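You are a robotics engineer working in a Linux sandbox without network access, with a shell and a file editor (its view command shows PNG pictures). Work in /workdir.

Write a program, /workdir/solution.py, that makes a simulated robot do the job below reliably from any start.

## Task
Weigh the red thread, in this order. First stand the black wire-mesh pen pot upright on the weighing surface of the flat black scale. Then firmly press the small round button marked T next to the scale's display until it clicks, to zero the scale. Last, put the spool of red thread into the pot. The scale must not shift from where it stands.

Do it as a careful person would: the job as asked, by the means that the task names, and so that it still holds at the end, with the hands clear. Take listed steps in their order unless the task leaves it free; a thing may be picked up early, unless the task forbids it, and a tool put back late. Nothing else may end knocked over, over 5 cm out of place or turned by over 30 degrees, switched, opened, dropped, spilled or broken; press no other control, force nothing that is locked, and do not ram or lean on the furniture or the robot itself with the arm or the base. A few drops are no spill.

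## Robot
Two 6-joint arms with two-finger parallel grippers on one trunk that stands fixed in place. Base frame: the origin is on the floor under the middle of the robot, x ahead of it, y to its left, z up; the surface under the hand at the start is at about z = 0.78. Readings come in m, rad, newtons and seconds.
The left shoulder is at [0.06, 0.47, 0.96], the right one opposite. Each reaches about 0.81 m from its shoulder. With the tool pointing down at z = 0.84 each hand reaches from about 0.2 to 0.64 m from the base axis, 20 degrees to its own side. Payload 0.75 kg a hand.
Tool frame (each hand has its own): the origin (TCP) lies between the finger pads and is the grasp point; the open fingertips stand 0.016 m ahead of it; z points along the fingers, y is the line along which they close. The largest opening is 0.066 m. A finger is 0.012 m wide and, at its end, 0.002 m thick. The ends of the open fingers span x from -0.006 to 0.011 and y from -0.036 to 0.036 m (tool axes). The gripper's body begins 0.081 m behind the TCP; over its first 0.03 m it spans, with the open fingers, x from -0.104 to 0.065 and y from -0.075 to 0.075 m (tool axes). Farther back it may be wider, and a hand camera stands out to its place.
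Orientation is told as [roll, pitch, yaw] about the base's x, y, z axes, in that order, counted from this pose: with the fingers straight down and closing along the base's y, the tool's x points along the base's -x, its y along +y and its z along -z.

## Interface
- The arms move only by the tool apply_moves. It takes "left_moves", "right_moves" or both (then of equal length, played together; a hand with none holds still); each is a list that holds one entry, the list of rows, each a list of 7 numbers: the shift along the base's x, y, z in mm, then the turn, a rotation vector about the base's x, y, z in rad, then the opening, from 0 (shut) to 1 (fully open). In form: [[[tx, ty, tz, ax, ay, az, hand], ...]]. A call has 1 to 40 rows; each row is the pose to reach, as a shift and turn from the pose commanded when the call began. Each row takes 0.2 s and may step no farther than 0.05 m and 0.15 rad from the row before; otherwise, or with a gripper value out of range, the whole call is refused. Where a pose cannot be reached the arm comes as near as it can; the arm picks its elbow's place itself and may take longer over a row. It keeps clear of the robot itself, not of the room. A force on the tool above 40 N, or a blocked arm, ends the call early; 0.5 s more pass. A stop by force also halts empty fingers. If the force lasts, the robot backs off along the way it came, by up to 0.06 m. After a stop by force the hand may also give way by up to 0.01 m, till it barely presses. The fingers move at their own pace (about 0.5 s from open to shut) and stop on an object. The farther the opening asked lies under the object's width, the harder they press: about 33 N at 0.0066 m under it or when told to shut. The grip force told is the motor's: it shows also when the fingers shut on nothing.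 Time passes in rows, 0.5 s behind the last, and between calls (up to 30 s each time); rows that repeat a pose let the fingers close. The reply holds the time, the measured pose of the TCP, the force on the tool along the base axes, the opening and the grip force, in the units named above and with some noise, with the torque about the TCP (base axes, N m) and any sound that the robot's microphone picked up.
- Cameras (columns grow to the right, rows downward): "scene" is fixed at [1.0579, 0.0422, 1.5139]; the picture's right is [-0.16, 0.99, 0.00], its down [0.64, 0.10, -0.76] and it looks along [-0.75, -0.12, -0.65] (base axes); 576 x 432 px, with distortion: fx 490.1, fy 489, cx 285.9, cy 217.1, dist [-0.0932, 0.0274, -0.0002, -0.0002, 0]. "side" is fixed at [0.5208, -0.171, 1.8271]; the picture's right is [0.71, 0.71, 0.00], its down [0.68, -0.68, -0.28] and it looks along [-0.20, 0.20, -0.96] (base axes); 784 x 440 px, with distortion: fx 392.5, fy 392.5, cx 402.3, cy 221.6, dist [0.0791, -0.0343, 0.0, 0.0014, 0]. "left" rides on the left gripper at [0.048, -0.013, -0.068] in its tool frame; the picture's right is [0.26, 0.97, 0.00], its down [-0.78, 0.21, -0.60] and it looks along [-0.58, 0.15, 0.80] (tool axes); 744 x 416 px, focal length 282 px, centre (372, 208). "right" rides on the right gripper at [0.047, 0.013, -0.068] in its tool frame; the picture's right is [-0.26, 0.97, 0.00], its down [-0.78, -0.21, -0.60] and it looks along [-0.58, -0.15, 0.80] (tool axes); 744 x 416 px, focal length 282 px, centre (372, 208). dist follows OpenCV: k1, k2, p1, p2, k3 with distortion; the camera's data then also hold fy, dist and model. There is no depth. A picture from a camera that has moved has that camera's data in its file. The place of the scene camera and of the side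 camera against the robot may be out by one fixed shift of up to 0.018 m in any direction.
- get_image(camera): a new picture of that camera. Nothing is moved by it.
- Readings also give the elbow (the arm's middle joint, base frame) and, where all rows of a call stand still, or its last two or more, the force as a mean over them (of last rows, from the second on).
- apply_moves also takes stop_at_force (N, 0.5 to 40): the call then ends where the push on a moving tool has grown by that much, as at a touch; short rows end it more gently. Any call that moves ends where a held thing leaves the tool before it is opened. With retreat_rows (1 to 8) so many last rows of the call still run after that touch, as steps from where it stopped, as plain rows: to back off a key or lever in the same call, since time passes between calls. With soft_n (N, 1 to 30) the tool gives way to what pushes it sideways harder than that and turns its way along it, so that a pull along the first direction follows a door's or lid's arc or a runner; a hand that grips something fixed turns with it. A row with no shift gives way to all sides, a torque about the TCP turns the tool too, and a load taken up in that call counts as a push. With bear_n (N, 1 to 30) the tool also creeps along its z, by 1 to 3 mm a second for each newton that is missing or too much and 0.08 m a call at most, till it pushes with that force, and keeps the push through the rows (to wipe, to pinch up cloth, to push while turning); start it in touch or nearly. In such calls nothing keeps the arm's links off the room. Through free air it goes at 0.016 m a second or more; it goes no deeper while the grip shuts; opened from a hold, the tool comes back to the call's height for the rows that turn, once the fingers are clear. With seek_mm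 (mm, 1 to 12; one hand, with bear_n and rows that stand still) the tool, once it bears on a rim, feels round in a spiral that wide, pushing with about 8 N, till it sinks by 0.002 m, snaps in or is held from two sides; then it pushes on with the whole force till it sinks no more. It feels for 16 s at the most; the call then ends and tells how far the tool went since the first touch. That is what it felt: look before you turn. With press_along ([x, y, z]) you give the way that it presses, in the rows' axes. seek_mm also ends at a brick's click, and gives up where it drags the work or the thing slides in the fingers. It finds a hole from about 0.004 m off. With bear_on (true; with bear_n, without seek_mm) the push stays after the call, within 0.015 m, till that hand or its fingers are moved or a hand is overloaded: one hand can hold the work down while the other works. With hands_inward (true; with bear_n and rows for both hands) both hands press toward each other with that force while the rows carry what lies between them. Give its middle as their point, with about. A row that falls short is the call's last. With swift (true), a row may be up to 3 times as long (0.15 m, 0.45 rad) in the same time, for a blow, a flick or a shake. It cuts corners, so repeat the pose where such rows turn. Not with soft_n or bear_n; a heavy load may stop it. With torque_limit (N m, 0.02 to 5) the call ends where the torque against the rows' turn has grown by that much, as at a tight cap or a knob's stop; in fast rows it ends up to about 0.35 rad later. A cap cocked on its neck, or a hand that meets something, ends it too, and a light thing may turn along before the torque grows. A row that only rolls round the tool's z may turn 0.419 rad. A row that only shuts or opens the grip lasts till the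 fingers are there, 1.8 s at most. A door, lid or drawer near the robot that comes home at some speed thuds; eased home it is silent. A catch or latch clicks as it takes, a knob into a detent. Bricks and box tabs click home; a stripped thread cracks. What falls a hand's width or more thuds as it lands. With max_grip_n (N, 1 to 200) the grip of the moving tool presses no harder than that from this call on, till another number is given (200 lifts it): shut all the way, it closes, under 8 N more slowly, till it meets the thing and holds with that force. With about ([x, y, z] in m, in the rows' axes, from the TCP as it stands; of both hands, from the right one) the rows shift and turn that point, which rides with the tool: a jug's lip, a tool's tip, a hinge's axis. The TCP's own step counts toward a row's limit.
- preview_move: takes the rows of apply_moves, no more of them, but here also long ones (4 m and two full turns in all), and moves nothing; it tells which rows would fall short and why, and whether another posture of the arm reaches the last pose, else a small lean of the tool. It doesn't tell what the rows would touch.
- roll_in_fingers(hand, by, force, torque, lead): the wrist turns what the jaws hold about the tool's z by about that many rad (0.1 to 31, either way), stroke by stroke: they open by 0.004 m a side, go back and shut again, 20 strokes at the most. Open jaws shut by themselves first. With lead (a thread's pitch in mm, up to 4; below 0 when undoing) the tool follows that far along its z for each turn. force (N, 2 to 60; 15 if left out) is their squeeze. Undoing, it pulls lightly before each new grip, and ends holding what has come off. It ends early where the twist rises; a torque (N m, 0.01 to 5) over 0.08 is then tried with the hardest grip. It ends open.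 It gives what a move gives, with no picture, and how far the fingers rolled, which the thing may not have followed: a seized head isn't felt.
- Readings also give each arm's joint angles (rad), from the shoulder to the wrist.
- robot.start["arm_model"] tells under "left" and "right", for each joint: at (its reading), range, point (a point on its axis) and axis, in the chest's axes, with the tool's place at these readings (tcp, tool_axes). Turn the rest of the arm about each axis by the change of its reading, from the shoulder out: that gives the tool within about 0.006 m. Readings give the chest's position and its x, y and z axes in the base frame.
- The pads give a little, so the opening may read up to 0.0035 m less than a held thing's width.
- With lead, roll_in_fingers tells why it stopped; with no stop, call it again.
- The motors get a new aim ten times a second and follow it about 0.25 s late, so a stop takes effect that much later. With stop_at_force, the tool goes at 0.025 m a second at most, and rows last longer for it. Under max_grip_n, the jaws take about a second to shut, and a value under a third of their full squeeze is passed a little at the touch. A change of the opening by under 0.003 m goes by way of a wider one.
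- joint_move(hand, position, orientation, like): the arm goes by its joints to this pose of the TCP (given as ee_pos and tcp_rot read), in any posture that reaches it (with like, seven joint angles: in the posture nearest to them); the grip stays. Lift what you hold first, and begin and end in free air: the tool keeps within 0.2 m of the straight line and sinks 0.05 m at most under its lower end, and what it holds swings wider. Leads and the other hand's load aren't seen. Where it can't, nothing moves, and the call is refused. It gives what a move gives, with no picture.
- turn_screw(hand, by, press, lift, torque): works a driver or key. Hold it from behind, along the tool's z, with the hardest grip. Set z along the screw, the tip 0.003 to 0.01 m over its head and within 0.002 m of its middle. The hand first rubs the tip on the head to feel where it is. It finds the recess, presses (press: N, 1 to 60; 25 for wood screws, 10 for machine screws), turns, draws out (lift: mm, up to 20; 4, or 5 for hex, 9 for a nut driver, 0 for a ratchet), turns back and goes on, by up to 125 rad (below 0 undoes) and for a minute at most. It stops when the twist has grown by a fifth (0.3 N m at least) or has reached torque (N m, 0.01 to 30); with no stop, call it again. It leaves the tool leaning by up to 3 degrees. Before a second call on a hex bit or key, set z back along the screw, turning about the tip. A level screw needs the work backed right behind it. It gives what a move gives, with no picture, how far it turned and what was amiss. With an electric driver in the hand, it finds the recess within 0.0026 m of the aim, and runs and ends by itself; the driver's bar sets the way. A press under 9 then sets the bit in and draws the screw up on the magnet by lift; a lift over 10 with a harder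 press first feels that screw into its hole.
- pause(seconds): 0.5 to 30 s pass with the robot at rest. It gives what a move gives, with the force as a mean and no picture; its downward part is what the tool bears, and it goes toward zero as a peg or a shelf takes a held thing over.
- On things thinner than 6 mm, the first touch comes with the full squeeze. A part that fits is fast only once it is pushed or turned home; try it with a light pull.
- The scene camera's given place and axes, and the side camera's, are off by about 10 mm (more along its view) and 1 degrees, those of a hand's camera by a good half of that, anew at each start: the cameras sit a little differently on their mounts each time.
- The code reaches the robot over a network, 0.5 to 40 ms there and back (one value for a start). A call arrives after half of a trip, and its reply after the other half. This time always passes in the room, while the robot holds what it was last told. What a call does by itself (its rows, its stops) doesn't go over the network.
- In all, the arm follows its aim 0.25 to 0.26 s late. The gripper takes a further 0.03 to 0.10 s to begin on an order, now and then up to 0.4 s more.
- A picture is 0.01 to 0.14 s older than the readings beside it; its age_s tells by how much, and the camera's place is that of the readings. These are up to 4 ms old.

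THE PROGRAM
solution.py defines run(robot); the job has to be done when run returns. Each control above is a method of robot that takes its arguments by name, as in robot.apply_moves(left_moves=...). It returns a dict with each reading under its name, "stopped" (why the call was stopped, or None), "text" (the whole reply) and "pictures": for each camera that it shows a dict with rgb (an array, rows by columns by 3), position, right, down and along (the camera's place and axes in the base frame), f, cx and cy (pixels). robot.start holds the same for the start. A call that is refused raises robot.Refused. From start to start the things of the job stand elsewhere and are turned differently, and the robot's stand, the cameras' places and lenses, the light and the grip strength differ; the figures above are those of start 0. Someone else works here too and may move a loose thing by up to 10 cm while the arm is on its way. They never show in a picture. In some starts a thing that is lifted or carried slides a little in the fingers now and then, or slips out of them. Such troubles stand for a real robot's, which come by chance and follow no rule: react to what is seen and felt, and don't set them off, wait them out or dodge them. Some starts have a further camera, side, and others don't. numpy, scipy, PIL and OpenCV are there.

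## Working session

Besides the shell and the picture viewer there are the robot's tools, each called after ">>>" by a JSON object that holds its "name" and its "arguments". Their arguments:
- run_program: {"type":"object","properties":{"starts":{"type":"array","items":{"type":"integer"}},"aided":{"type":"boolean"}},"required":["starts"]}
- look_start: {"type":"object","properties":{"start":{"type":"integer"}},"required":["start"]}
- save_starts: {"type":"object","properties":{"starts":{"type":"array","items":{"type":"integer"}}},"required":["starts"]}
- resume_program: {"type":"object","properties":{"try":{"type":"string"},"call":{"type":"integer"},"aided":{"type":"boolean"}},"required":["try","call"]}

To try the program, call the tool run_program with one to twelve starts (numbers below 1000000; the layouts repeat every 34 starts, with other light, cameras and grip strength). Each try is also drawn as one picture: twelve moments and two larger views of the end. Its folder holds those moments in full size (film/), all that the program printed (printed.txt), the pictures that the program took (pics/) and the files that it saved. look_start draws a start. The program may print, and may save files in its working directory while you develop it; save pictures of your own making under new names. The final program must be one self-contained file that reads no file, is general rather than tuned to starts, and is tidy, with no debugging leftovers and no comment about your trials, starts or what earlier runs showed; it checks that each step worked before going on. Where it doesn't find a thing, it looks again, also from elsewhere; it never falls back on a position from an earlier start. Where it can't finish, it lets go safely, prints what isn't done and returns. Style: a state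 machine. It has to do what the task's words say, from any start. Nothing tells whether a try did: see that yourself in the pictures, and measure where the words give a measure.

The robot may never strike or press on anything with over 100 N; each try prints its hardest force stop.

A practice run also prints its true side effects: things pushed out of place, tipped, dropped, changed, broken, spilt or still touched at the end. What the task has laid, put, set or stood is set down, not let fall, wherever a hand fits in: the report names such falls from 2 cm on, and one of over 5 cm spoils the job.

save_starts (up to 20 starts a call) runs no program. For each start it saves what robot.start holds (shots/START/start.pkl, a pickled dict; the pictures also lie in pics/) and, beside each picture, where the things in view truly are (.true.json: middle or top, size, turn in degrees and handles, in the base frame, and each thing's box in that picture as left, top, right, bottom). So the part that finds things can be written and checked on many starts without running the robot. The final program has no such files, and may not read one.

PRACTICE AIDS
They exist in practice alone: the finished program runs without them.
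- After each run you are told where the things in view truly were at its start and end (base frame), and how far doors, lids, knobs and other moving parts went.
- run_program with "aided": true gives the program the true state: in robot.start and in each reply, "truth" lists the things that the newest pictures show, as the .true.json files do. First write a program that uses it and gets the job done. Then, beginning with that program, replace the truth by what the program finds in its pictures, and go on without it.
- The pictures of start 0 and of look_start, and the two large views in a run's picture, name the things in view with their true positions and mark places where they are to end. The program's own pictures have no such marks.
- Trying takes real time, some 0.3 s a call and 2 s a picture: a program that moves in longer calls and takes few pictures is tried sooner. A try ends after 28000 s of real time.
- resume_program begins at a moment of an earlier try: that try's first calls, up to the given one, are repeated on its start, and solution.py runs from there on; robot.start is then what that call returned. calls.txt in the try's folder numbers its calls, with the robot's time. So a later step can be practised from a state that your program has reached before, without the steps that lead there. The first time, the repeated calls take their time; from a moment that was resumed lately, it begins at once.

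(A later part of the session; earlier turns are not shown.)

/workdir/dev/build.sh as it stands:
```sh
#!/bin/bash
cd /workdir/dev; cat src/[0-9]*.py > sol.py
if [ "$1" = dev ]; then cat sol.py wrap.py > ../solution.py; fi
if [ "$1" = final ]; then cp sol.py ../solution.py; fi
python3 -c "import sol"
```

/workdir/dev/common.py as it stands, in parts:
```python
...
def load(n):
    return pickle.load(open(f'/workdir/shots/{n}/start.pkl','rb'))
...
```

```bash
cd /workdir/dev; ./build.sh dev; cat >> ../solution.py <<'EOF'

_run2 = run
def run(robot):
    robot.start['pictures'].pop('side', None)
    _run2(robot)
EOF
python3 - <<'EOF'
import pickle
print([k for k in range(40) if 'side' not in pickle.load(open(f'/workdir/shots/{k}/start.pkl','rb'))['pictures']])
EOF
cat src/2_vision.py
```

```text
[]
# ------------------------------------------------------------------- pictures

class Camera:
    def __init__(self, picture, pose=None):
        self.picture = picture
        axes = np.array([picture[name] for name in ("right", "down", "along")], float).T
        self.pose = pose or Pose(np.array(picture["position"], float), axes)
        self.focal = np.array([picture["f"], picture.get("fy", picture["f"])], float)
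        self.centre = np.array([picture["cx"], picture["cy"]], float)
        self.dist = np.array(picture.get("dist", np.zeros(5)), float)

    def moved_to(self, pose):
        return Camera(self.picture, pose)

    def project(self, points):
        local = self.pose.local(points)
        flat = local[..., :2] / np.maximum(local[..., 2:], 1e-3)
        if self.dist.any():
            k1, k2, p1, p2, k3 = self.dist
            r2 = np.minimum(dot(flat, flat), 1.8)[..., None]
            flat = (flat * (1 + r2 * (k1 + r2 * (k2 + r2 * k3)) + 2 * (flat @ [p2, p1])[..., None])
                    + r2 * [p2, p1])
        return flat * self.focal + self.centre

    def rays(self, pixels):
        flat = (np.reshape(pixels, (-1, 1, 2)) - self.centre) / self.focal
        flat = cv2.undistortPoints(flat, np.eye(3), self.dist).reshape(-1, 2)
        return unit(np.c_[flat, np.ones(len(flat))] @ self.pose.R.T)

    def on_level(self, pixels, z):
        rays = self.rays(pixels)
        return self.pose.p + rays * ((z - self.pose.p[2]) / np.minimum(rays[:, 2:], -1e-3))


class View:
    """A picture with its camera and the pixels that the fingers leave free."""

    def __init__(self, camera):
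        self.camera = camera
        self.rgb = np.asarray(camera.picture["rgb"], np.float32)
        self.grey = cv2.GaussianBlur(np.log(self.rgb.mean(axis=2) + 20), (0, 0), 0.9)
        self.free = np.ones(self.grey.shape, np.uint8)

    def shows(self, pixels):
        limit = np.array(self.grey.shape[::-1]) - 3
        inside = np.all((pixels > 2) & (pixels < limit), axis=-1)
        index = np.clip(pixels, 0, limit).astype(int)
        return inside & (self.free[index[..., 1], index[..., 0]] > 0)

    def hide(self, corners):
        """Takes the pixels of a convex body, and a margin, out of the free ones."""
        self.free *= 1 - cv2.dilate(self.covered_by(corners), np.ones((9, 9), np.uint8))

    def covered_by(self, corners):
        pixels = np.clip(self.camera.project(corners), -5000, 5000).astype(np.int32)
        return cv2.fillConvexPoly(np.zeros(self.grey.shape, np.uint8), cv2.convexHull(pixels), 1)

    def colour_excess(self, channel):
        """How far one colour channel exceeds the other two, with the table taken as white."""
        rgb = cv2.GaussianBlur(self.rgb, (0, 0), 0.7) + 12
        bright = self.grey >= np.percentile(self.grey, 75)
        rgb = rgb * (np.median(rgb[bright]) / np.median(rgb[bright], axis=0))
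        first, second = np.moveaxis(np.delete(rgb, channel, axis=2), 2, 0)
        excess = rgb[..., channel] - np.maximum(first, second) - 0.7 * abs(first - second)
        return (excess / rgb[..., channel]).astype(np.float32)

    def from_above(self, image, grid, z):
        """The image as it would lie on the level z, and where that is in view."""
        pixels = self.camera.project(np.dstack([grid, np.full(grid.shape[:2], z)]))
        maps = np.clip(pixels, -1e4, 1e4).astype(np.float32)
        flat = cv2.remap(image, maps, None, cv2.INTER_LINEAR, borderMode=cv2.BORDER_REPLICATE)
        return flat, self.shows(pixels)


def sample(image, pixels):
    return map_coordinates(image, [pixels[..., 1], pixels[..., 0]], order=1, mode="nearest")


# ---------------------------------------------------------------- edge fitting

# Points on an outline, its direction there, the way to its bright side, and which should show.
Edges = namedtuple("Edges", "points tangents normals expected")
Fit = namedtuple("Fit", "values covariance support seen")


def edges_of(points, tangents, normals, expected=True):
    points = np.asarray(points, float)
    return Edges(points, np.broadcast_to(tangents, points.shape),
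                 np.broadcast_to(normals, points.shape), np.broadcast_to(expected, len(points)))


def joined(parts):
    return Edges(*map(np.concatenate, zip(*parts)))


def placed(edges, pose):
    return Edges(pose.apply(edges.points), edges.tangents @ pose.R.T, edges.normals @ pose.R.T,
                 edges.expected)


def in_picture(camera, edges):
    pixels = camera.project(edges.points)
    along = unit(camera.project(edges.points + 1e-4 * edges.tangents) - pixels)
    across = along[:, ::-1] * [-1, 1]
    bright = camera.project(edges.points + 1e-4 * edges.normals) - pixels
    return pixels, along, across * np.sign(dot(across, bright))[:, None]


def find_edges(image, pixels, along, across, radius):
    """For each point, the offset and the strength of the best dark-to-bright step nearby."""
    offsets = np.arange(-radius - 0.5, radius + 0.6, 0.5)
    spots = pixels[:, None] + offsets[:, None] * across[:, None]
    profile = np.mean([sample(image, spots + k * along[:, None]) for k in (-1.5, 0, 1.5)], axis=0)
    slope = np.gradient(profile, 0.5, axis=1)
    best = 1 + np.argmax((slope * np.exp(-0.5 * (offsets / radius) ** 2))[:, 1:-1], axis=1)
    before, peak, after = (slope[np.arange(len(best)), best + k] for k in (-1, 0, 1))
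    fine = np.clip((after - before) / (2 * (2 * peak - before - after) + 1e-9), -1, 1)
    return offsets[best] + 0.5 * fine, peak


def fit_edges(view, image, sight, mean, covariance, radii, start=None, floor=0.04):
    """Most likely values, given a Gaussian prior; sight(values) gives a camera and edges."""
    root = np.linalg.cholesky(covariance)
    white = np.zeros(len(mean)) if start is None else np.linalg.solve(root, start - mean)
    normal = identity = np.eye(len(mean))
    for radius in radii:
        values = mean + root @ white
        camera, edges = sight(values)
        pixels, along, across = in_picture(camera, edges)
        offsets, strength = find_edges(image, pixels, along, across, radius)
        found = pixels + offsets[:, None] * across
        usable = edges.expected & view.shows(found) & (strength > floor)
        trials = (sight(values + 0.002 * column) for column in root.T)
        slopes = np.array([dot(c.project(e.points) - pixels, across) / 0.002 for c, e in trials]).T
        step = np.zeros(len(mean))
        for width in np.geomspace(radius, 0.4 + 0.15 * radius, 5):
            weights = usable / (1 + ((offsets - slopes @ step) / width) ** 2) ** 2
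            normal = slopes.T @ (weights[:, None] * slopes) + identity
            step = np.linalg.solve(normal, slopes.T @ (weights * offsets) - white)
        white = white + step
    values = mean + root @ white
    return Fit(values, root @ np.linalg.inv(normal) @ root.T,
               *edge_support(view, image, *sight(values), floor))


def edge_support(view, image, camera, edges, floor):
    """The share of the edge points in view that lie on a like edge, and the share in view."""
    pixels, along, across = in_picture(camera, edges)
    shown = edges.expected & view.shows(pixels)
    slack = 1.0 + 0.0006 * camera.focal[0] / np.median(norm(edges.points - camera.pose.p))
    offsets, strength = find_edges(image, pixels, along, across, 2.3 * slack)
    found = pixels + offsets[:, None] * across
    askew = abs(sample(image, found + along) - sample(image, found - along)) / 2
    good = shown & (abs(offsets) < slack) & (strength > floor) & (askew < 0.45 * strength)
    return good.sum() / max(shown.sum(), 1), shown.mean()


def contrast(image, pixels, across):
    """How much brighter it is on the one side of each pixel than on the other, up to a limit."""
    return np.minimum(sample(image, pixels + across) - sample(image, pixels - across), 0.6)


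def lattice(*spans):
    return np.stack(np.meshgrid(*spans), -1).reshape(-1, len(spans))


def merit(fit):
    return fit.support * np.sqrt(fit.seen)


def spread(*deviations):
    return np.diag(np.square(np.hstack(deviations)))


class EdgeMap:
    """Edge directions on a level, seen from above, for searching outlines over the table."""

    STEP = 0.0025

    def __init__(self, view, z, area):
        fine = table_grid(area, self.STEP / 2)
        rows, columns = fine.shape[0] // 2, fine.shape[1] // 2
        fine = fine[:2 * rows, :2 * columns]
        flat, shown = view.from_above(view.grey, fine, z)
        self.grid, flat, shown = (
            cv2.resize(np.float32(image), (columns, rows), interpolation=cv2.INTER_AREA)
            for image in (fine, flat, shown))
        slope = np.dstack(np.gradient(cv2.GaussianBlur(flat, (0, 0), 0.7)))
        shown = cv2.erode(shown, np.ones((3, 3), np.uint8)) > 0.99
        self.field = np.float32(slope / (norm(slope)[..., None] + 0.06) * shown[..., None])

    def match(self, edges, blur=0.0):
        """For each place, how well the edges fit when their origin lies there."""
        half = int(abs(edges.points[:, :2]).max() / self.STEP) + 3
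        kernel = np.zeros((2 * half + 1, 2 * half + 1, 2), np.float32)
        index = np.round(edges.points[:, :2] / self.STEP).astype(int) + half
        np.add.at(kernel, tuple(index.T), edges.normals[:, :2] / len(index))
        if blur:
            kernel = cv2.GaussianBlur(kernel, (0, 0), blur)
        return sum(cv2.filter2D(self.field[..., k], -1, kernel[..., k],
                                borderType=cv2.BORDER_CONSTANT) for k in (0, 1))


def table_grid(area, step):
    return np.dstack(np.meshgrid(*(np.arange(*span, step) for span in area), indexing="ij"))


def bare_table(view, grid):
    """Which points of the grid show plain, bright table."""
    flat, shown = view.from_above(view.grey, grid, TABLE)
    slope = norm(np.dstack(np.gradient(cv2.GaussianBlur(flat, (0, 0), 0.7))))
    return shown & (slope < 0.04) & (flat > np.percentile(view.grey, 85) - 0.3)


def peaks(score, count, apart=12):
    score = score.copy()
    for _ in range(count):
        row, column = np.unravel_index(score.argmax(), score.shape)
        yield row, column
        score[max(row - apart, 0):row + apart, max(column - apart, 0):column + apart] = -np.inf


# ---------------------------------------------------------------- the fingers

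def finger_edges(gap):
    back = np.linspace(0.002, 0.030, 15)[:, None]
    parts = []
    for side in (1, -1):
        front = np.array([-FINGER_FRONT, side * FINGER_INNER, -1])
        outer = np.array([FINGER_BACK, side * FINGER_OUTER, -1])
        corner = side * gap / 2 * Y
        parts += [edges_of(corner - TIP_HALF_WIDTH * X + back * front, front, -X),
                  edges_of(corner + [TIP_HALF_WIDTH, side * TIP_THICKNESS, 0] + back * outer,
                           outer, X + side * Y),
                  edges_of(corner + np.linspace(-0.003, 0.003, 7)[:, None] * X, X, Z)]
    return joined(parts)


def finger_corners(gap, side, back):
    """The finger's cross-section so far behind its end."""
    flanks = -TIP_HALF_WIDTH - FINGER_FRONT * back, TIP_HALF_WIDTH + FINGER_BACK * back
    faces = FINGER_INNER * back, TIP_THICKNESS + FINGER_OUTER * back
    return np.array([[x, side * (gap / 2 + y), -back] for x in flanks for y in faces])


def finger_parts(gap):
    """The corners of each finger's blade and root."""
    for side in (1, -1):
        yield np.vstack([finger_corners(gap, side, back) for back in (0.0, 0.065)])
        yield np.array([[x, side * (gap / 2 + y), z]
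                        for y in (0.006, 0.026) for x, z in FINGER_ROOT])


def fit_mount(views, mount, gap):
    """The hand camera's pose in the grip frame, from pictures of the open fingers."""
    brightest = np.max([view.grey for view in views], axis=0)
    view, edges = View(views[0].camera), finger_edges(gap)
    camera = view.camera.moved_to(mount)
    _, _, across = in_picture(camera, edges)
    steps = np.arange(-0.016, 0.0161, 0.001)
    shifts = lattice(steps, steps, 1.5 * steps[::2]) @ mount.R.T
    pixels = camera.project(edges.points - shifts[:, None])
    start = np.r_[shifts[contrast(brightest, pixels, 3 * across).sum(axis=1).argmax()], 0, 0, 0]
    fit = fit_edges(view, brightest, lambda v: (camera.moved_to(mount.nudged(v)), edges),
                    np.zeros(6), spread([0.008] * 3, [0.005] * 3), (5, 3, 2, 2), start)
    return mount.nudged(fit.values), fit.support


# ------------------------------------------------------------------ the scale

def scale_outline():
    rim, display = [], []
    for quarter in range(4):
        R = turn(quarter * np.pi / 2 * Z)
        wide, long = np.roll(SCALE_HALF, quarter) - SCALE_CORNER
        angles = np.r_[np.zeros(22), np.linspace(0, np.pi / 2, 6)[1:-1]]
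        out = np.c_[np.cos(angles), np.sin(angles), 0 * angles]
        core = wide * X + np.r_[np.linspace(-long, long, 22), [long] * 4][:, None] * Y
        rim.append(placed(edges_of(core + SCALE_CORNER * out, np.cross(Z, out), out), turned(R)))
        wide, long = np.roll(DISPLAY_HALF, quarter)
        line = wide * X + np.arange(-long + 0.003, long - 0.002, 0.004)[:, None] * Y
        display.append(placed(edges_of(line, Y, -X), Pose(DISPLAY, R)))
    return joined(rim), joined(display)


SCALE_RIM, DISPLAY_FRAME = scale_outline()


def scale_pose(values):
    return Pose(at_height(values, SCALE_TOP), turn(values[2] * Z))


def scale_edges(pose, eye):
    """The outline as seen from the eye; on the sides that face it, the plate's lower edge."""
    facing = np.clip(dot(pose.local(eye) - SCALE_RIM.points, SCALE_RIM.normals) / 0.01, 0, 1)
    rim = SCALE_RIM._replace(points=SCALE_RIM.points - SCALE_PLATE * facing[:, None] * Z)
    return placed(joined([rim, DISPLAY_FRAME]), pose.shifted(-SCALE_BEVEL * Z))


def beyond_scale(scale, points):
    """How far points lie outside the scale's outline, seen from above (below 0 inside)."""
    excess = abs(scale.local(points)[..., :2]) - (SCALE_HALF - SCALE_CORNER)
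    return norm(np.maximum(excess, 0)) + np.minimum(excess.max(axis=-1), 0) - SCALE_CORNER


def floor_under(point, scale):
    return SCALE_TOP if beyond_scale(scale, point) < 0 else TABLE


def scale_candidates(view, area=WORK_AREA, count=3):
    """Likely values of (x, y, yaw) for the scale."""
    edge_map = EdgeMap(view, SCALE_TOP, area)
    outline = joined([SCALE_RIM, DISPLAY_FRAME])
    yaws = np.radians(np.arange(0, 360, 5))
    scores = np.array([edge_map.match(placed(outline, turned(turn(yaw * Z))), 1.2) for yaw in yaws])
    for place in peaks(scores.max(axis=0), count):
        best = scores[:, place[0], place[1]].argmax()
        for yaw in (yaws[best], yaws[best] - np.pi):
            yield np.r_[edge_map.grid[place], yaw]


def sighted_scale(values):
    return Pose(values[:3], turn(np.r_[values[3:5], 0]) @ turn(values[5] * Z))


def fit_scale(view, guess, radii):
    """The scale's place, tilt and yaw, as a view shows them whose camera may be somewhat off."""
    mean = np.r_[at_height(guess, SCALE_TOP), 0, 0, guess[2]]
    along_sight = np.r_[0.015 * unit(mean[:3] - view.camera.pose.p), 0, 0, 0]
    covariance = spread(0.02, 0.02, 0.002, 0.04, 0.04, 0.1) + np.outer(along_sight, along_sight)
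    return fit_edges(view, view.grey,
                     lambda v: (view.camera, scale_edges(sighted_scale(v), view.camera.pose.p)),
                     mean, covariance, radii, floor=0.03)


def find_scale(view, area=WORK_AREA):
    radii = (4, 3, 2, 2) if view.camera.pose.p[2] - TABLE > 0.5 else (12, 8, 5, 3, 2, 2)
    return max((fit_scale(view, guess, radii) for guess in scale_candidates(view, area)), key=merit)


def shows_zero(view, scale):
    """Whether the display's text is as short as "0 g"; None where it can't be read."""
    grid = table_grid([(-half + 0.003, half - 0.003) for half in DISPLAY_HALF], 0.0005)
    points = DISPLAY + np.dstack([grid, np.full(grid.shape[:2], -SCALE_BEVEL)])
    pixels = view.camera.project(scale.apply(points))
    if not view.shows(pixels).all():
        return None
    grey = sample(view.grey, pixels)
    ink = np.percentile(grey, 92, axis=1) - np.percentile(grey, 8, axis=1)
    if ink.max() < 0.15:
        return None
    written = grid[ink > 0.5 * ink.max(), 0, 0]
    return bool(np.ptp(written) < ZERO_WIDTH)


# -------------------------------------------------------------------- the pot

def circle(count):
    angles = np.linspace(0, 2 * np.pi, count, endpoint=False)
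    return np.c_[np.cos(angles), np.sin(angles), 0 * angles]


def hoop_edges(hoop, eye, side):
    """The outer (side 1) or inner (side -1) contour of a hoop about the z axis."""
    radius, height, half_width, half_height = hoop
    out = circle(60)
    middle, tangents = radius * out + height * Z, np.cross(Z, out)
    normals = side * unit(np.cross(tangents, eye - middle)) * np.sign(eye[2] - height)
    bulge = np.hypot(half_width * dot(normals, out), half_height * normals[:, 2])
    return edges_of(middle + bulge[:, None] * normals, tangents, normals)


def where_sight_ends(eye, points, z):
    rays = points - eye
    return eye + rays * ((z - eye[2]) / np.minimum(rays[:, 2:], -1e-4))


def pot_edges(pose, eye, scale):
    """The rim and the foot, where they stand against something brighter; origin under the foot."""
    local_eye = pose.local(eye)
    rim = joined([hoop_edges(POT_RIM, local_eye, side) for side in (1, -1)])
    behind = where_sight_ends(local_eye, rim.points, POT_FOOT[1])
    rim = rim._replace(expected=norm(behind[:, :2]) > POT_RADIUS + 0.004)
    edges = placed(joined([rim, hoop_edges(POT_FOOT, local_eye, 1)]), pose)
    clear = beyond_scale(scale, where_sight_ends(eye, edges.points, SCALE_TOP)) > 0.006
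    return edges._replace(expected=edges.expected & clear)


def fit_pot(view, pose, deviations, radii, scale):
    """The pot's pose near the given one; deviations are of its shift and its tilt."""
    def pot(values):
        return pose.nudged(np.r_[values, 0])

    fit = fit_edges(view, view.grey,
                    lambda v: (view.camera, pot_edges(pot(v), view.camera.pose.p, scale)),
                    np.zeros(5), spread(deviations), radii)
    return fit._replace(values=pot(fit.values))


def standing_pots(view, scale, area):
    """The likeliest poses of a pot that stands on the table or on the scale."""
    def matches(level, outline, *limit):
        edge_map = EdgeMap(view, level, area)
        return edge_map.grid, cv2.dilate(edge_map.match(outline, *limit), np.ones((3, 3), np.uint8))

    out = circle(90)
    ring = joined([edges_of((POT_RIM[0] + side * 0.0035) * out, X, side * out) for side in (1, -1)])
    for foot in (TABLE, SCALE_TOP):
        grid, score = matches(foot + POT_RIM[1], ring)
        beyond = beyond_scale(scale, np.dstack([grid, 0 * score]))
        if foot == TABLE:
            score += 0.7 * matches(foot + POT_FOOT[1], edges_of(POT_RADIUS * out, X, out), 1.0)[1]
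        possible = beyond > POT_RADIUS - 0.012 if foot == TABLE else beyond < 0.008
        yield from (upright(at_height(grid[place], foot)) for place in peaks(score * possible, 3)
                    if possible[place])


def leaning_pots(view, scale):
    """The likeliest poses of a pot that has one side up on the scale's edge."""
    def rim_shade(widening):
        rim = (POT_RIM[0] + widening) * circle(36) + POT_RIM[1] * Z
        pixels = view.camera.project(feet[:, None] + rim @ tilts.transpose(0, 2, 1))
        return np.where(view.shows(pixels), sample(view.grey, pixels), np.nan)

    steps = lattice(range(len(SCALE_RIM.points)), [-0.002, 0.002], np.arange(0.034, 0.08, 0.002))
    edge, along, out, _ = (part[steps[:, 0].astype(int)] for part in placed(SCALE_RIM, scale))
    aside, to_table = steps[:, 1:2], steps[:, 2:]
    tilts = Rotation.from_rotvec(np.arcsin((SCALE_TOP - TABLE) / to_table) * along).as_matrix()
    feet = edge + aside * along + (to_table - POT_RADIUS) * dot(tilts, out[:, None])
    outside, on_rim, inside = map(rim_shade, (0.007, 0.0, -0.007))
    score = np.nansum(np.clip([outside - on_rim, inside - on_rim], -0.5, 0.5), axis=(0, 2))
    return [Pose(feet[k], tilts[k]) for k in np.argsort(-score)[[0, 3, 12]]]


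def find_pot(view, scale, area=WORK_AREA, doubt=0.012, last_seen=None):
    """The best fit of the pot; doubt is how far the camera's height may be off."""
    guesses = [*standing_pots(view, scale, area), *leaning_pots(view, scale), last_seen]
    fits = []
    for pose in filter(None, guesses):
        reach = 0.006 * view.camera.focal[0] / norm(pose.apply(POT_HEIGHT * Z) - view.camera.pose.p)
        tilt = 3 * doubt if pose.R[2, 2] > 0.99 else 0.06
        fits.append(fit_pot(view, pose, [0.01, 0.01, doubt, tilt, tilt],
                            np.geomspace(max(reach, 2), 2, 5), scale))
    return max(fits, key=merit)


def is_pot(fit):
    """The less of it is in view, the better the fit must be."""
    return (fit.support - 0.56) * fit.seen > 0.034


def fit_held_pot(view, grip, pose, scale):
    """The pot in the fingers, where it may have slid and swung about their ends."""
    def sight(values):
        return view.camera, pot_edges(grip.nudged(values).then(held), view.camera.pose.p, scale)

    def scores(trials):
        swung = Rotation.from_rotvec(trials[:, 3:]).as_matrix() @ (edges.points - grip.p).T
        pixels = view.camera.project(grip.p + trials[:, None, :3] + swung.transpose(0, 2, 1))
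        along = unit(np.roll(pixels, -1, axis=1) - np.roll(pixels, 1, axis=1))
        normals = along[..., ::-1] * [-1, 1] * handedness
        counts = view.shows(pixels) & edges.expected
        return np.sum(contrast(view.grey, pixels, 6 * normals) * counts, axis=1)

    held, edges = grip.inverse().then(pose), pot_edges(pose, view.camera.pose.p, scale)
    _, along, across = in_picture(view.camera, edges)
    handedness = dot(along[:, ::-1] * [-1, 1], across)[:, None]
    draw = np.random.default_rng(0).normal
    size = np.array([0.004, 0.004, 0.010, 0.09, 0.09, 0.12])
    trials = draw(-0.008 * np.eye(6)[2], size, (2500, 6))
    for share in (0.4, 0.2):
        trials = trials[np.argsort(-scores(trials))[:20]]
        trials = np.vstack([trials, draw(np.repeat(trials, 50, axis=0), share * size)])
    fits = (fit_edges(view, view.grey, sight, start, spread([0.003] * 3, [0.05] * 3), (10, 6, 4, 3))
            for start in [np.zeros(6), *trials[np.argsort(-scores(trials))[[0, 3, 10]]]])
    best = max(fits, key=merit)
    return best._replace(values=grip.nudged(best.values).then(held))


# ----------------------------------------------------------------- the spools

def shows_thread(eye, rays):
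    """Whether rays, in the spool's frame, end on its thread."""
    a, b = dot(rays[:, :2], rays[:, :2]) + 1e-12, rays[:, :2] @ eye[:2]
    root = b * b - a * (eye[:2] @ eye[:2] - THREAD_RADIUS ** 2)
    depth = (-b - np.sqrt(np.maximum(root, 0))) / a
    hit = (root > 0) & (abs(eye[2] + depth * rays[:, 2]) < THREAD_HALF)
    if abs(eye[2]) > THREAD_HALF:
        depth = (np.sign(eye[2]) * THREAD_HALF - eye[2]) / (rays[:, 2:] + 1e-12)
        hit &= norm(eye[:2] + depth * rays[:, :2]) > SPOOL_RADIUS
    return hit


def thread_edges(pose, eye):
    """The border of the thread as seen from the eye; origin in the spool's middle."""
    eye = pose.local(eye)
    out = circle(40)
    parts = [edges_of(radius * out + end * THREAD_HALF * Z, np.cross(Z, out), -end * Z)
             for radius in (THREAD_RADIUS, SPOOL_RADIUS) for end in (1, -1)]
    aside = np.arccos(min(THREAD_RADIUS / norm(eye[:2]), 1.0))
    axis = np.linspace(-THREAD_HALF, THREAD_HALF, 14)[:, None] * Z
    for angle in heading_of(eye) + np.array([aside, -aside]):
        flank = turn(angle * Z) @ X
        parts.append(edges_of(axis + THREAD_RADIUS * flank, Z, -flank))
    edges = joined(parts)
    rays = edges.points - eye
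    across = unit(np.cross(edges.tangents, rays))
    across *= 0.0004 * np.sign(dot(across, edges.normals))[:, None]
    border = shows_thread(eye, rays + across) & ~shows_thread(eye, rays - across)
    return placed(edges._replace(expected=border), pose)


def spool_overlap(view, pose, pixels, coloured):
    """Slide the spool level onto a coloured patch; gives its pose and the share of overlap."""
    rays, drawn = view.camera.rays(pixels), np.zeros(len(pixels), bool)
    for _ in range(4):
        drawn = shows_thread(pose.local(view.camera.pose.p), rays @ pose.R)
        if not drawn.any():
            break
        seen, modelled = view.camera.on_level([pixels[coloured].mean(0), pixels[drawn].mean(0)],
                                              pose.p[2])
        pose = pose.shifted(seen - modelled)
    return pose, (drawn & coloured).sum() / (drawn | coloured).sum()


def find_spools(view, channel, scale):
    """Fits of spools with thread of that colour, standing or lying, the best first."""
    excess = view.colour_excess(channel)
    level, lying = THREAD_COLOUR[channel], turn(np.pi / 2 * Y)
    count, labels, stats, centres = cv2.connectedComponentsWithStats(
        np.uint8(excess > level) * view.free)
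    fits = []
    for label in range(1, count):
        place = view.camera.on_level(centres[label], TABLE + SPOOL_RADIUS)[0]
        radius = SPOOL_RADIUS * view.camera.focal[0] / max(view.camera.pose.local(place)[2], 0.02)
        if not (in_area(place, WORK_AREA) and 0.25 < stats[label, 4] / radius ** 2 < 12):
            continue
        steps = np.arange(-3.2 * radius, 3.2 * radius, max(1.0, radius / 10))
        pixels = np.round(centres[label] + lattice(steps, steps))
        pixels = pixels[view.shows(pixels)]
        half = 0.5 * np.percentile(excess[labels == label], 70)
        coloured = sample(excess, pixels) > max(half, 0.7 * level)
        if coloured.sum() < 4:
            continue
        floor = floor_under(place, scale)
        guesses = [upright(at_height(place, floor + SPOOL_HALF))]
        guesses += [Pose(at_height(place, floor + SPOOL_RADIUS), turn(yaw * Z) @ lying)
                    for yaw in np.arange(8) * np.pi / 8]
        found = [spool_overlap(view, guess, pixels, coloured) for guess in guesses]
        pose, overlap = max(found, key=lambda item: item[1] + 0.08 * item[0].R[2, 2])
        if radius > 9 and overlap > 0.4:
            pose = fit_thread(view, excess, pose, radius)
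            overlap = max(overlap, spool_overlap(view, pose, pixels, coloured)[1])
        fits.append(Fit(pose, None, overlap, radius))
    return sorted(fits, key=lambda fit: -fit.support)


def fit_thread(view, excess, pose, radius):
    def spool(values):
        return pose.nudged(np.r_[values[:3], 0, 0, values[3]])

    fit = fit_edges(view, excess,
                    lambda v: (view.camera, thread_edges(spool(v), view.camera.pose.p)),
                    np.zeros(4), spread(0.005, 0.005, 0.004, 0.3), (radius / 4, 2, 2), floor=0.02)
    return spool(fit.values)


def fit_held_spool(view, grip, pose):
    """The spool in the fingers, where it may have slid and swung about their ends."""
    pixels = lattice(*(np.arange(0, size, 5) for size in view.grey.shape[::-1]))
    pixels = pixels[view.shows(pixels)]
    rays = view.camera.rays(pixels)
    red = sample(view.colour_excess(RED), pixels) > THREAD_COLOUR[RED]
    near = dot(rays, unit(pose.p - view.camera.pose.p)) > 0.85
    rays, red, held, fits = rays[near], red[near], grip.inverse().then(pose), []
    for ahead, down, swing in lattice(np.arange(-0.006, 0.007, 0.003),
                                      np.arange(-0.003, 0.016, 0.003),
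                                      np.radians(np.arange(-48, 49, 8))):
        spool = grip.then(Pose(ahead * X + down * Z, turn(swing * Y))).then(held)
        drawn = shows_thread(spool.local(view.camera.pose.p), rays @ spool.R)
        fits.append(Fit(spool, None, (drawn & red).sum() / max((drawn | red).sum(), 1), 1.0))
    return max(fits, key=merit)


def shows_red_in(view, pot):
    """Whether red thread shows where a spool on the pot's floor would be."""
    inside = pot.apply(np.vstack([POT_BORE * circle(24) + z * Z for z in (0.0, 2 * SPOOL_HALF)]))
    red = view.covered_by(inside) * view.free * (view.colour_excess(RED) > 0.18)
    radius = SPOOL_RADIUS * view.camera.focal[0] / norm(pot.p - view.camera.pose.p)
    return bool(red.sum() > 0.3 * radius ** 2)


def in_area(point, area):
    return all(low < value < high for value, (low, high) in zip(point, area))


def around(point, half):
    return tuple((value - half, value + half) for value in point[:2])
```

>>> {"name": "run_program", "arguments": {"starts": [26,28,31,3,12,18], "aided": true}}

```text
start 26: the program ran to its end; ended at 171 s after 94 calls; force stops 0; side effects: none; picture: runs/016_start26/film.png
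truly, at the start (base frame, m): pen pot middle [0.47, 0.179, 0.829], turned 165.0 degrees; parcel scale pan top [0.416, -0.099, 0.798], turned -96.0 degrees; parcel scale tare button middle [0.307, -0.143, 0.799], slid to -0.0 (shut 0.0, open 0.002); thread spool middle [0.477, -0.288, 0.801], turned 100.0 degrees; parcel scale middle [0.398, -0.097, 0.789], turned -96.0 degrees; thread spool middle [0.385, -0.366, 0.801], turned -90.0 degrees
truly, at the end (base frame, m): pen pot middle [0.404, -0.092, 0.847], turned 82.0 degrees; parcel scale pan top [0.416, -0.099, 0.798], turned -96.0 degrees; parcel scale tare button middle [0.307, -0.143, 0.799], slid to -0.0 (shut 0.0, open 0.002); thread spool middle [0.397, -0.099, 0.823], turned 125.0 degrees; parcel scale middle [0.398, -0.097, 0.789], turned -96.0 degrees; thread spool middle [0.385, -0.366, 0.801], turned -90.0 degrees
truly, parts that move: parcel scale tare button slides from 0 (shut) to 2 (open) mm: -0 at the start, -0 to 2 on the way, -0 at the end
fisc fipo appo grpo capo stpo fipo zesc fisp apsp grsp casp puspin chre finish

start 28: the program ran to its end; ended at 216 s after 123 calls; force stops 0; side effects: none; picture: runs/016_start28/film.png
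truly, at the start (base frame, m): pen pot middle [0.429, 0.184, 0.829], turned 65.0 degrees; parcel scale pan top [0.454, -0.157, 0.798], turned -73.0 degrees; parcel scale tare button middle [0.37, -0.239, 0.799], slid to -0.0 (shut 0.0, open 0.002); thread spool middle [0.34, -0.441, 0.801], turned 126.0 degrees; parcel scale middle [0.437, -0.162, 0.789], turned -73.0 degrees; thread spool middle [0.302, -0.33, 0.801], turned -90.0 degrees
truly, at the end (base frame, m): pen pot middle [0.468, -0.165, 0.847], turned -11.0 degrees; parcel scale pan top [0.454, -0.157, 0.798], turned -73.0 degrees; parcel scale tare button middle [0.371, -0.239, 0.799], slid to -0.0 (shut 0.0, open 0.002); thread spool middle [0.485, -0.154, 0.823], turned 150.0 degrees; parcel scale middle [0.437, -0.162, 0.789], turned -73.0 degrees; thread spool middle [0.302, -0.33, 0.801], turned -90.0 degrees
truly, parts that move: parcel scale tare button slides from 0 (shut) to 2 (open) mm: -0 at the start, -0 to 2 on the way, -0 at the end
fisc fipo appo grpo capo stpo fipo appo grpo capo stpo fipo zesc fisp apsp fisp apsp grsp casp puspin chre finish

start 31: the program ran to its end; ended at 218 s after 129 calls; force stops 1, the hardest at 49 N; side effects: none; picture: runs/016_start31/film.png
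truly, at the start (base frame, m): pen pot middle [0.494, 0.185, 0.829], turned 49.0 degrees; parcel scale pan top [0.421, -0.168, 0.798], turned -73.0 degrees; parcel scale tare button middle [0.338, -0.251, 0.799], slid to -0.0 (shut 0.0, open 0.002); thread spool middle [0.407, -0.357, 0.801], turned 19.0 degrees; parcel scale middle [0.404, -0.173, 0.789], turned -73.0 degrees; thread spool middle [0.315, -0.33, 0.801], turned -90.0 degrees; white headband middle [0.759, 0.697, 0.887]
truly, at the end (base frame, m): pen pot middle [0.448, -0.166, 0.847], turned -41.0 degrees; parcel scale pan top [0.421, -0.167, 0.798], turned -74.0 degrees; parcel scale tare button middle [0.336, -0.248, 0.799], slid to -0.0 (shut 0.0, open 0.002); thread spool middle [0.463, -0.153, 0.823], turned 40.0 degrees; parcel scale middle [0.403, -0.172, 0.789], turned -74.0 degrees; thread spool middle [0.315, -0.33, 0.801], turned -90.0 degrees
truly, parts that move: parcel scale tare button slides from 0 (shut) to 2 (open) mm: -0 at the start, -0 to 2.1 on the way, -0 at the end
fisc fipo appo grpo capo stpo fipo appo grpo capo stpo fipo zesc recover fipo zesc fisp apsp grsp casp puspin chre finish

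start 3: the program ran to its end; ended at 136 s after 80 calls; force stops 0; side effects: none; picture: runs/016_start3/film.png
truly, at the start (base frame, m): pen pot middle [0.365, 0.065, 0.829], turned -82.0 degrees; parcel scale pan top [0.522, -0.241, 0.798], turned -112.0 degrees; parcel scale tare button middle [0.405, -0.254, 0.799], slid to -0.0 (shut 0.0, open 0.002); thread spool middle [0.449, -0.446, 0.801], turned 44.0 degrees; parcel scale middle [0.505, -0.234, 0.789], turned -112.0 degrees; thread spool middle [0.385, -0.47, 0.801], turned -90.0 degrees; pack of black mini mesh middle [0.711, -0.41, 0.877]; white headband middle [0.759, 0.647, 0.887]; small wicker basket middle [0.778, -0.437, 0.867], turned -92.0 degrees; pack of navy mini mesh middle [0.794, -0.42, 0.88]
truly, at the end (base frame, m): pen pot middle [0.529, -0.238, 0.847], turned -133.0 degrees; parcel scale pan top [0.522, -0.241, 0.798], turned -112.0 degrees; parcel scale tare button middle [0.405, -0.254, 0.799], slid to -0.0 (shut 0.0, open 0.002); thread spool middle [0.537, -0.234, 0.823], turned 57.0 degrees; parcel scale middle [0.505, -0.234, 0.789], turned -112.0 degrees; thread spool middle [0.385, -0.47, 0.801], turned -90.0 degrees
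truly, parts that move: parcel scale tare button slides from 0 (shut) to 2 (open) mm: -0 at the start, -0 to 2 on the way, -0 at the end
fisc fipo appo grpo capo stpo fipo zesc fisp apsp grsp casp puspin chre finish

start 12: the program ran to its end; ended at 200 s after 111 calls; force stops 0; side effects: none; picture: runs/016_start12/film.png
truly, at the start (base frame, m): pen pot middle [0.426, 0.168, 0.829], turned 130.0 degrees; parcel scale pan top [0.464, -0.131, 0.798], turned -78.0 degrees; parcel scale tare button middle [0.373, -0.206, 0.799], slid to -0.0 (shut 0.0, open 0.002); thread spool middle [0.588, -0.438, 0.801], turned -85.0 degrees; parcel scale middle [0.446, -0.135, 0.789], turned -78.0 degrees; thread spool middle [0.486, -0.33, 0.801], turned -90.0 degrees
truly, at the end (base frame, m): pen pot middle [0.461, -0.127, 0.847], turned 67.0 degrees; parcel scale pan top [0.464, -0.131, 0.798], turned -78.0 degrees; parcel scale tare button middle [0.373, -0.206, 0.799], slid to -0.0 (shut 0.0, open 0.002); thread spool middle [0.457, -0.131, 0.823], turned -47.0 degrees; parcel scale middle [0.446, -0.135, 0.789], turned -78.0 degrees; thread spool middle [0.486, -0.33, 0.801], turned -90.0 degrees
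truly, parts that move: parcel scale tare button slides from 0 (shut) to 2 (open) mm: -0 at the start, -0 to 2 on the way, -0 at the end; front flap of the cork carton turns from 0 (shut) to 110 (open) degrees: 78 at the start, 78 to 78 on the way, 78 at the end; left flap of the cork carton turns from 0 (shut) to 110 (open) degrees: 104 at the start, 104 to 104 on the way, 104 at the end; right flap of the cork carton turns from 0 (shut) to 110 (open) degrees: 112 at the start, 112 to 112 on the way, 112 at the end
fisc fipo appo grpo capo stpo fipo appo grpo capo stpo fipo zesc fisp apsp grsp casp puspin chre finish

start 18: the program ran to its end; ended at 138 s after 81 calls; force stops 0; side effects: none; picture: runs/016_start18/film.png
truly, at the start (base frame, m): pen pot middle [0.4, 0.031, 0.829], turned -41.0 degrees; parcel scale pan top [0.434, -0.183, 0.798], turned -70.0 degrees; parcel scale tare button middle [0.355, -0.27, 0.799], slid to -0.0 (shut 0.0, open 0.002); thread spool middle [0.467, -0.458, 0.801], turned 174.0 degrees; parcel scale middle [0.417, -0.189, 0.789], turned -70.0 degrees; thread spool middle [0.385, -0.448, 0.801], turned -90.0 degrees; pack of black mini mesh middle [0.711, -0.41, 0.877]
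truly, at the end (base frame, m): pen pot middle [0.436, -0.181, 0.847], turned -80.0 degrees; parcel scale pan top [0.434, -0.183, 0.798], turned -70.0 degrees; parcel scale tare button middle [0.355, -0.27, 0.799], slid to -0.0 (shut 0.0, open 0.002); thread spool middle [0.428, -0.188, 0.823], turned -155.0 degrees; parcel scale middle [0.417, -0.189, 0.789], turned -70.0 degrees; thread spool middle [0.385, -0.448, 0.801], turned -90.0 degrees
truly, parts that move: parcel scale tare button slides from 0 (shut) to 2 (open) mm: -0 at the start, -0 to 2 on the way, -0 at the end
fisc fipo appo grpo capo stpo fipo zesc fisp apsp grsp casp puspin chre finish
```

```bash
cd /workdir/runs/016_start31; grep -n "^==" trace.txt; awk '/^== stand_pot/{c++} c>=2' trace.txt | head -90 | cut -c1-260
```

```text
1:== find_scale #0 cpu 1 pen[494.0, 185.0, 829.0]/t0 red[407.0, -357.0, 801.0]/t0
21:== find_pot #9 cpu 6 pen[494.0, 185.0, 829.0]/t0 red[407.0, -357.0, 801.0]/t0
48:== approach_pot #20 cpu 11 pen[494.0, 185.0, 829.0]/t0 red[407.0, -357.0, 801.0]/t0
54:== grasp_pot #23 cpu 13 pen[494.0, 185.0, 829.0]/t0 red[407.0, -357.0, 801.0]/t0
62:== carry_pot #28 cpu 13 pen[499.0, 184.0, 832.0]/t5 red[407.0, -357.0, 801.0]/t0
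76:== stand_pot #36 cpu 16 pen[317.0, 0.0, 850.0]/t5 red[407.0, -357.0, 801.0]/t0
82:== find_pot #41 cpu 16 pen[323.0, 0.0, 829.0]/t0 red[407.0, -357.0, 801.0]/t0
89:== approach_pot #44 cpu 17 pen[323.0, 0.0, 829.0]/t0 red[407.0, -357.0, 801.0]/t0
96:== grasp_pot #48 cpu 19 pen[323.0, 0.0, 829.0]/t0 red[407.0, -357.0, 801.0]/t0
104:== carry_pot #53 cpu 19 pen[324.0, 5.0, 832.0]/t5 red[407.0, -357.0, 801.0]/t0
117:== stand_pot #61 cpu 22 pen[440.0, -164.0, 880.0]/t6 red[407.0, -357.0, 801.0]/t0
123:== find_pot #66 cpu 22 pen[447.0, -167.0, 847.0]/t0 red[407.0, -357.0, 801.0]/t0
130:== zero_scale #69 cpu 23 pen[447.0, -167.0, 847.0]/t0 red[407.0, -357.0, 801.0]/t0
145:== recover #81 cpu 23 pen[446.0, -166.0, 847.0]/t0 red[407.0, -357.0, 801.0]/t0
147:== find_pot #82 cpu 23 pen[446.0, -166.0, 847.0]/t0 red[407.0, -357.0, 801.0]/t0
154:== zero_scale #85 cpu 25 pen[446.0, -166.0, 847.0]/t0 red[407.0, -357.0, 801.0]/t0
173:== find_spool #99 cpu 25 pen[446.0, -166.0, 847.0]/t0 red[407.0, -357.0, 801.0]/t0
179:== approach_spool #102 cpu 26 pen[446.0, -166.0, 847.0]/t0 red[407.0, -357.0, 801.0]/t0
184:== grasp_spool #105 cpu 30 pen[446.0, -166.0, 847.0]/t0 red[407.0, -357.0, 801.0]/t0
192:== carry_spool #110 cpu 30 pen[446.0, -166.0, 847.0]/t0 red[407.0, -357.0, 801.0]/t0
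198:== put_spool_in #113 cpu 32 pen[446.0, -166.0, 847.0]/t0 red[408.0, -250.0, 968.0]/t20
211:== check_result #124 cpu 35 pen[448.0, -166.0, 847.0]/t0 red[463.0, -153.0, 823.0]/t0
222:== finish #128 cpu 37 pen[448.0, -166.0, 847.0]/t0 red[463.0, -153.0, 823.0]/t0
== stand_pot #61 cpu 22 pen[440.0, -164.0, 880.0]/t6 red[407.0, -357.0, 801.0]/t0
  #62 r n7 d[0.8, -5.5, -36.3] g0.00  F [2.36, 3.19, 5.69] gap 0.003  at [407.5, -137.6, 870.2] err [1.0, 0.4, 1.9] w0.446
  #63 r n4 d[0.0, 0.0, -4.0] g0.00  F [2.61, 3.13, 5.68] gap 0.003  at [407.2, -137.8, 864.6]
  #64 r n4 d[0.0, 0.0, -4.0] g0.00  F [6.48, 7.86, 12.66] gap 0.003  at [408.8, -136.2, 864.5]
  #65 r n5 d[0.0, 0.0, 0.0] g0.55  F [3.01, 3.73, 7.15] gap 0.0361  at [407.5, -138.2, 862.3]
  #66 r n10 d[-12.9, -5.4, 79.3] g0.55  F [-0.21, -1.43, -9.93] gap 0.0361  at [393.4, -147.5, 916.7] err [-1.5, 0.6, -3.5] w0.445
== find_pot #66 cpu 22 pen[447.0, -167.0, 847.0]/t0 red[407.0, -357.0, 801.0]/t0
  #67 r n3 d[-3.5, -2.8, 13.9] g0.55  F [0.15, -1.29, -9.46] gap 0.0361  at [390.7, -149.6, 931.7] err [0.3, 0.4, 0.7] w0.448
  #68 r n7 d[-69.2, -68.1, 39.0] g1.00  F [11.09, 10.46, 3.18] gap 0.066  at [326.9, -210.3, 981.9] err [0.3, 2.4, -0.6] w0.359
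  look 24 #69 pen[447.0, -167.0, 847.0]/t0 red[407.0, -357.0, 801.0]/t0
   scale 0.90/0.41 [394.4, -173.3] [0.3, 0.3, -0.5, -0.5, 3.8, 5.2, 286.7] mount 0.91
   find_pot  ([435.0, -167.8, 798.0], 'tilt 0.2') 1.00/0.50
   shows_red_in False
== zero_scale #69 cpu 23 pen[447.0, -167.0, 847.0]/t0 red[407.0, -357.0, 801.0]/t0
  #70 r n6 d[-23.4, -53.0, -61.0] g1.00  F [6.88, 6.84, 1.4] gap 0.066  at [301.0, -266.7, 932.9] err [1.3, -3.4, 1.9] w0.324
  #71 r n10 d[19.0, 13.3, -84.6] g1.00  F [1.65, 2.22, 7.67] gap 0.066  at [320.5, -253.5, 851.2] err [1.0, 0.9, 0.9] w0.304
  look 25 #72 pen[447.0, -167.0, 847.0]/t0 red[407.0, -357.0, 801.0]/t0
   scale 0.98/0.79 [395.7, -171.7] [0.3, 0.9, -1.1, -0.6, 3.9, 5.2, 286.7] mount 0.91
  #73 r n5 d[0.0, 0.0, 0.0] g0.00  F [-0.57, -0.25, 5.16] gap 0.0001  at [321.6, -252.3, 849.8]
  #74 r n7 d[15.8, 9.0, -25.1] g0.00  F [-9.83, -8.51, 3.81] gap 0.0001  at [332.1, -246.4, 820.9] err [-0.4, 1.1, 0.9] w0.312
  look 26 #75 pen[447.0, -167.0, 847.0]/t0 red[407.0, -357.0, 801.0]/t0
   scale 0.92/0.52 [396.3, -170.7] [0.3, 1.2, -1.4, -0.5, 3.9, 5.3, 286.7] mount 0.91
  #76 r n5 d[-4.3, -5.2, -14.1] g0.00  F [2.28, 3.09, 7.73] gap 0.0001  at [333.7, -247.1, 810.7] err [0.5, -0.6, 0.7] w0.310
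  #77 r n4 d[0.0, 0.0, -4.0] g0.00  F [2.33, 2.64, 7.55] gap 0.0001  at [334.4, -247.4, 806.1]
  #78 r n4 d[0.0, 0.0, -4.0] g0.00  F [2.68, 2.11, 7.66] gap 0.0001  at [334.6, -247.7, 802.3]
  #79 r n4 d[0.0, 0.0, -4.0] g0.00  F [0.05, 1.37, 12.6] gap 0.0001 {'heard': 'click'} at [334.6, -247.6, 799.7]
  #80 r n4 d[0.0, 0.0, -4.0] g0.00  F [-5.32, -3.12, 25.19] gap 0.0001  at [335.0, -248.1, 798.9]
  #81 r n4 d[0.0, 0.0, -4.0] g0.00  F [-8.53, -5.06, 38.15] gap 0.0002 {'stopped': 'stopped in row 4 (right hand): the force on the tool passed its limit at 49 N (the readings are from after the stop); the commanded pose is now the measured one'}
== recover #81 cpu 23 pen[446.0, -166.0, 847.0]/t0 red[407.0, -357.0, 801.0]/t0
  #82 r n5 d[0.0, 0.0, 0.0] g0.00  F [0.06, -2.06, 0.23] gap 0.0002  at [336.7, -246.9, 801.0]
== find_pot #82 cpu 23 pen[446.0, -166.0, 847.0]/t0 red[407.0, -357.0, 801.0]/t0
  #83 r n12 d[-35.5, -15.2, 132.1] g0.00  F [0.8, -0.44, -10.97] gap 0.0001  at [300.3, -265.3, 925.2] err [-2.4, -3.2, -5.8] w0.319
  #84 r n6 d[24.5, 51.0, 53.5] g1.00  F [-7.57, -8.23, -4.54] gap 0.0659  at [326.6, -212.2, 981.6] err [-0.2, 0.6, -0.9] w0.358
  look 27 #85 pen[446.0, -166.0, 847.0]/t0 red[407.0, -357.0, 801.0]/t0
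   scale 0.92/0.42 [396.7, -170.5] [0.3, 1.2, -1.4, -0.5, 4.0, 5.3, 286.6] mount 0.91
   find_pot  ([437.4, -165.0, 797.7], 'tilt 0.4') 0.99/0.51
   shows_red_in False
== zero_scale #85 cpu 25 pen[446.0, -166.0, 847.0]/t0 red[407.0, -357.0, 801.0]/t0
  #86 r n6 d[-24.6, -52.6, -59.9] g1.00  F [0.76, 1.68, 5.18] gap 0.0659  at [302.5, -261.2, 932.9] err [0.6, -0.7, 1.9] w0.327
  #87 r n10 d[19.9, 10.7, -80.0] g1.00  F [1.76, 2.34, 7.78] gap 0.0659  at [322.2, -248.9, 851.3] err [0.6, 2.7, 1.0] w0.310
  look 28 #88 pen[446.0, -166.0, 847.0]/t0 red[407.0, -357.0, 801.0]/t0
   scale 0.96/0.79 [397.1, -170.0] [0.3, 1.4, -1.6, -0.6, 3.9, 5.5, 286.2] mount 0.91
  #89 r n5 d[0.0, 0.0, 0.0] g0.00  F [-0.14, 0.98, 5.36] gap 0.0  at [322.4, -249.3, 850.5]
  #90 r n7 d[15.5, 8.4, -25.5] g0.00  F [-9.92, -8.15, 3.84] gap 0.0  at [332.9, -245.6, 820.9] err [-0.4, -0.4, 0.9] w0.312
  look 29 #91 pen[446.0, -166.0, 847.0]/t0 red[407.0, -357.0, 801.0]/t0
   scale 0.92/0.52 [397.4, -169.7] [0.3, 1.4, -1.6, -0.6, 3.9, 5.6, 286.0] mount 0.91
  #92 r n5 d[-5.6, -2.0, -14.6] g0.00  F [2.75, 1.37, 7.35] gap 0.0  at [334.0, -244.0, 810.3] err [0.7, 0.8, 0.3] w0.311
  #93 r n4 d[0.0, 0.0, -4.0] g0.00  F [2.63, 0.86, 7.67] gap 0.0  at [333.3, -244.5, 805.7]
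  #94 r n4 d[0.0, 0.0, -4.0] g0.00  F [3.47, 2.03, 7.7] gap 0.0  at [334.0, -244.1, 802.5]
  #95 r n4 d[0.0, 0.0, -4.0] g0.00  F [1.83, 0.55, 11.54] gap 0.0 {'heard': 'click'} at [333.9, -244.5, 799.5]
  #96 r n4 d[0.0, 0.0, -4.0] g0.00  F [-4.52, -3.93, 22.17] gap 0.0  at [334.2, -244.6, 798.8]
  #97 r n4 d[0.0, 0.0, -4.0] g0.00  F [-10.24, -7.44, 35.37] gap 0.0  at [334.3, -244.3, 798.6]
  #98 r n6 d[6.3, 3.0, 41.8] g0.00  F [-1.81, -1.17, -12.05] gap 0.0  at [331.4, -246.2, 816.6] err [-1.9, -1.5, -10.4] w0.313
  look 30 #99 pen[446.0, -166.0, 847.0]/t0 red[407.0, -357.0, 801.0]/t0
   scale 0.89/0.54 [398.2, -169.1] [0.3, 1.6, -1.8, -0.6, 3.9, 5.7, 285.8] mount 0.91
   shows_zero True
== find_spool #99 cpu 25 pen[446.0, -166.0, 847.0]/t0 red[407.0, -357.0, 801.0]/t0
  #100 r n10 d[-32.2, -13.0, 110.0] g0.00  F [0.78, -0.05, -10.42] gap 0.0  at [304.7, -256.6, 929.2] err [-0.3, 0.7, -1.8] w0.333
  #101 r n6 d[22.6, -100.5, 3.0] g1.00  F [11.98, 6.66, 0.77] gap 0.0655  at [329.8, -350.7, 939.7] err [0.8, 0.5, -0.2] w0.308
  look 31 #102 pen[446.0, -166.0, 847.0]/t0 red[407.0, -357.0, 801.0]/t0
   scale 1.00/0.38 [398.6, -169.1] [0.2, 1.6, -1.8, -0.6, 3.9, 5.4, 286.0] mount 0.91
   find_spools 0 ([404.4, -355.4, 800.8], 'tilt 0.0') 0.94/16.57
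== approach_spool #102 cpu 26 pen[446.0, -166.0, 847.0]/t0 red[407.0, -357.0, 801.0]/t0
  #103 r n5 d[71.0, -6.3, -9.9] g0.76  F [-13.15, -3.62, -3.84] gap 0.0494  at [393.8, -359.2, 932.6] err [0.2, -0.2, 1.6] w0.384
  #104 r n8 d[2.9, 1.0, -74.6] g0.76  F [2.38, 1.44, 7.03] gap 0.0494  at [399.5, -358.0, 862.5] err [0.1, -1.0, 1.5] w0.362
  look 32 #105 pen[446.0, -166.0, 847.0]/t0 red[407.0, -357.0, 801.0]/t0
   find_spools 0 ([401.0, -355.6, 802.4], 'tilt 0.0') 0.53/27.95
== grasp_spool #105 cpu 30 pen[446.0, -166.0, 847.0]/t0 red[407.0, -357.0, 801.0]/t0
  #106 r n8 d[2.5, 2.9, -32.6] g0.76  F [3.28, 0.74, 7.11] gap 0.0494  at [401.7, -356.5, 829.2] err [-0.4, -0.3, 0.1] w0.356
  look 33 #107 pen[446.0, -166.0, 847.0]/t0 red[407.0, -357.0, 801.0]/t0
   find_spools 0 ([400.7, -356.1, 803.0], 'tilt 0.0') 0.68/34.15
  #108 r n7 d[-0.9, 0.8, -25.1] g0.76  F [4.0, 0.11, 6.68] gap 0.0494  at [401.6, -354.9, 804.5] err [0.9, 1.1, 0.9] w0.353
  look 34 #109 pen[446.0, -166.0, 847.0]/t0 red[407.0, -357.0, 801.0]/t0
   find_spools 0 ([400.2, -355.9, 803.0], 'tilt 0.0') 0.89/40.42
  #110 r n5 d[0.0, 0.0, 0.0] g0.00  F [0.06, -0.29, 7.52] gap 0.0237  at [401.8, -354.8, 804.3]
== carry_spool #110 cpu 30 pen[446.0, -166.0, 847.0]/t0 red[407.0, -357.0, 801.0]/t0
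  #111 r n12 d[1.6, 1.3, 159.6] g0.00  F [-0.16, 0.33, -9.92] gap 0.0237  at [400.4, -354.5, 949.0] err [-1.4, 0.4, -2.0] w0.402
  #112 r n10 d[-9.5, 104.5, 22.9] g0.00  F [13.81, 8.66, 2.06] gap 0.0237  at [400.8, -247.2, 971.9] err [0.4, -0.4, 0.9] w0.382
  look 35 #113 pen[446.0, -166.0, 847.0]/t0 red[408.0, -250.0, 968.0]/t20
   fit_held_spool  ([398.6, -248.5, 972.8], 'tilt 20.3') 0.86/1.00
   find_pot  ([440.3, -163.8, 798.2], 'tilt 0.2') 1.00/0.21
== put_spool_in #113 cpu 32 pen[446.0, -166.0, 847.0]/t0 red[408.0, -250.0, 968.0]/t20
  #114 r n9 d[52.4, 95.0, -25.3] g0.00  F [-14.23, -11.52, -4.61] gap 0.0237  at [446.4, -158.6, 950.2] err [-1.4, -1.4, -0.8] w0.484
  look 36 #115 pen[446.0, -166.0, 847.0]/t0 red[453.0, -161.0, 950.0]/t11
   fit_held_spool  ([444.6, -160.1, 951.5], 'tilt 11.1') 0.85/1.00
  #116 r n3 d[1.5, 1.4, 0.8] g0.00  F [-14.89, -12.71, -5.31] gap 0.0237  at [448.0, -156.1, 951.6] err [0.1, 1.1, 0.6] w0.487
  #117 r n11 d[-0.6, -3.5, -70.8] g0.00  F [2.68, 2.58, 6.67] gap 0.0237  at [448.6, -156.6, 885.3] err [0.7, 0.6, 0.3] w0.464
  #118 r n4 d[0.0, 0.0, -4.0] g0.00  F [2.27, 1.87, 6.41] gap 0.0237  at [448.8, -157.7, 880.8]
  #119 r n4 d[0.0, 0.0, -4.0] g0.00  F [2.81, 2.15, 6.6] gap 0.0237  at [449.2, -157.4, 877.6]
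  #120 r n4 d[0.0, 0.0, -4.0] g0.00  F [3.12, 2.47, 6.78] gap 0.0237  at [449.1, -157.5, 873.1]
```

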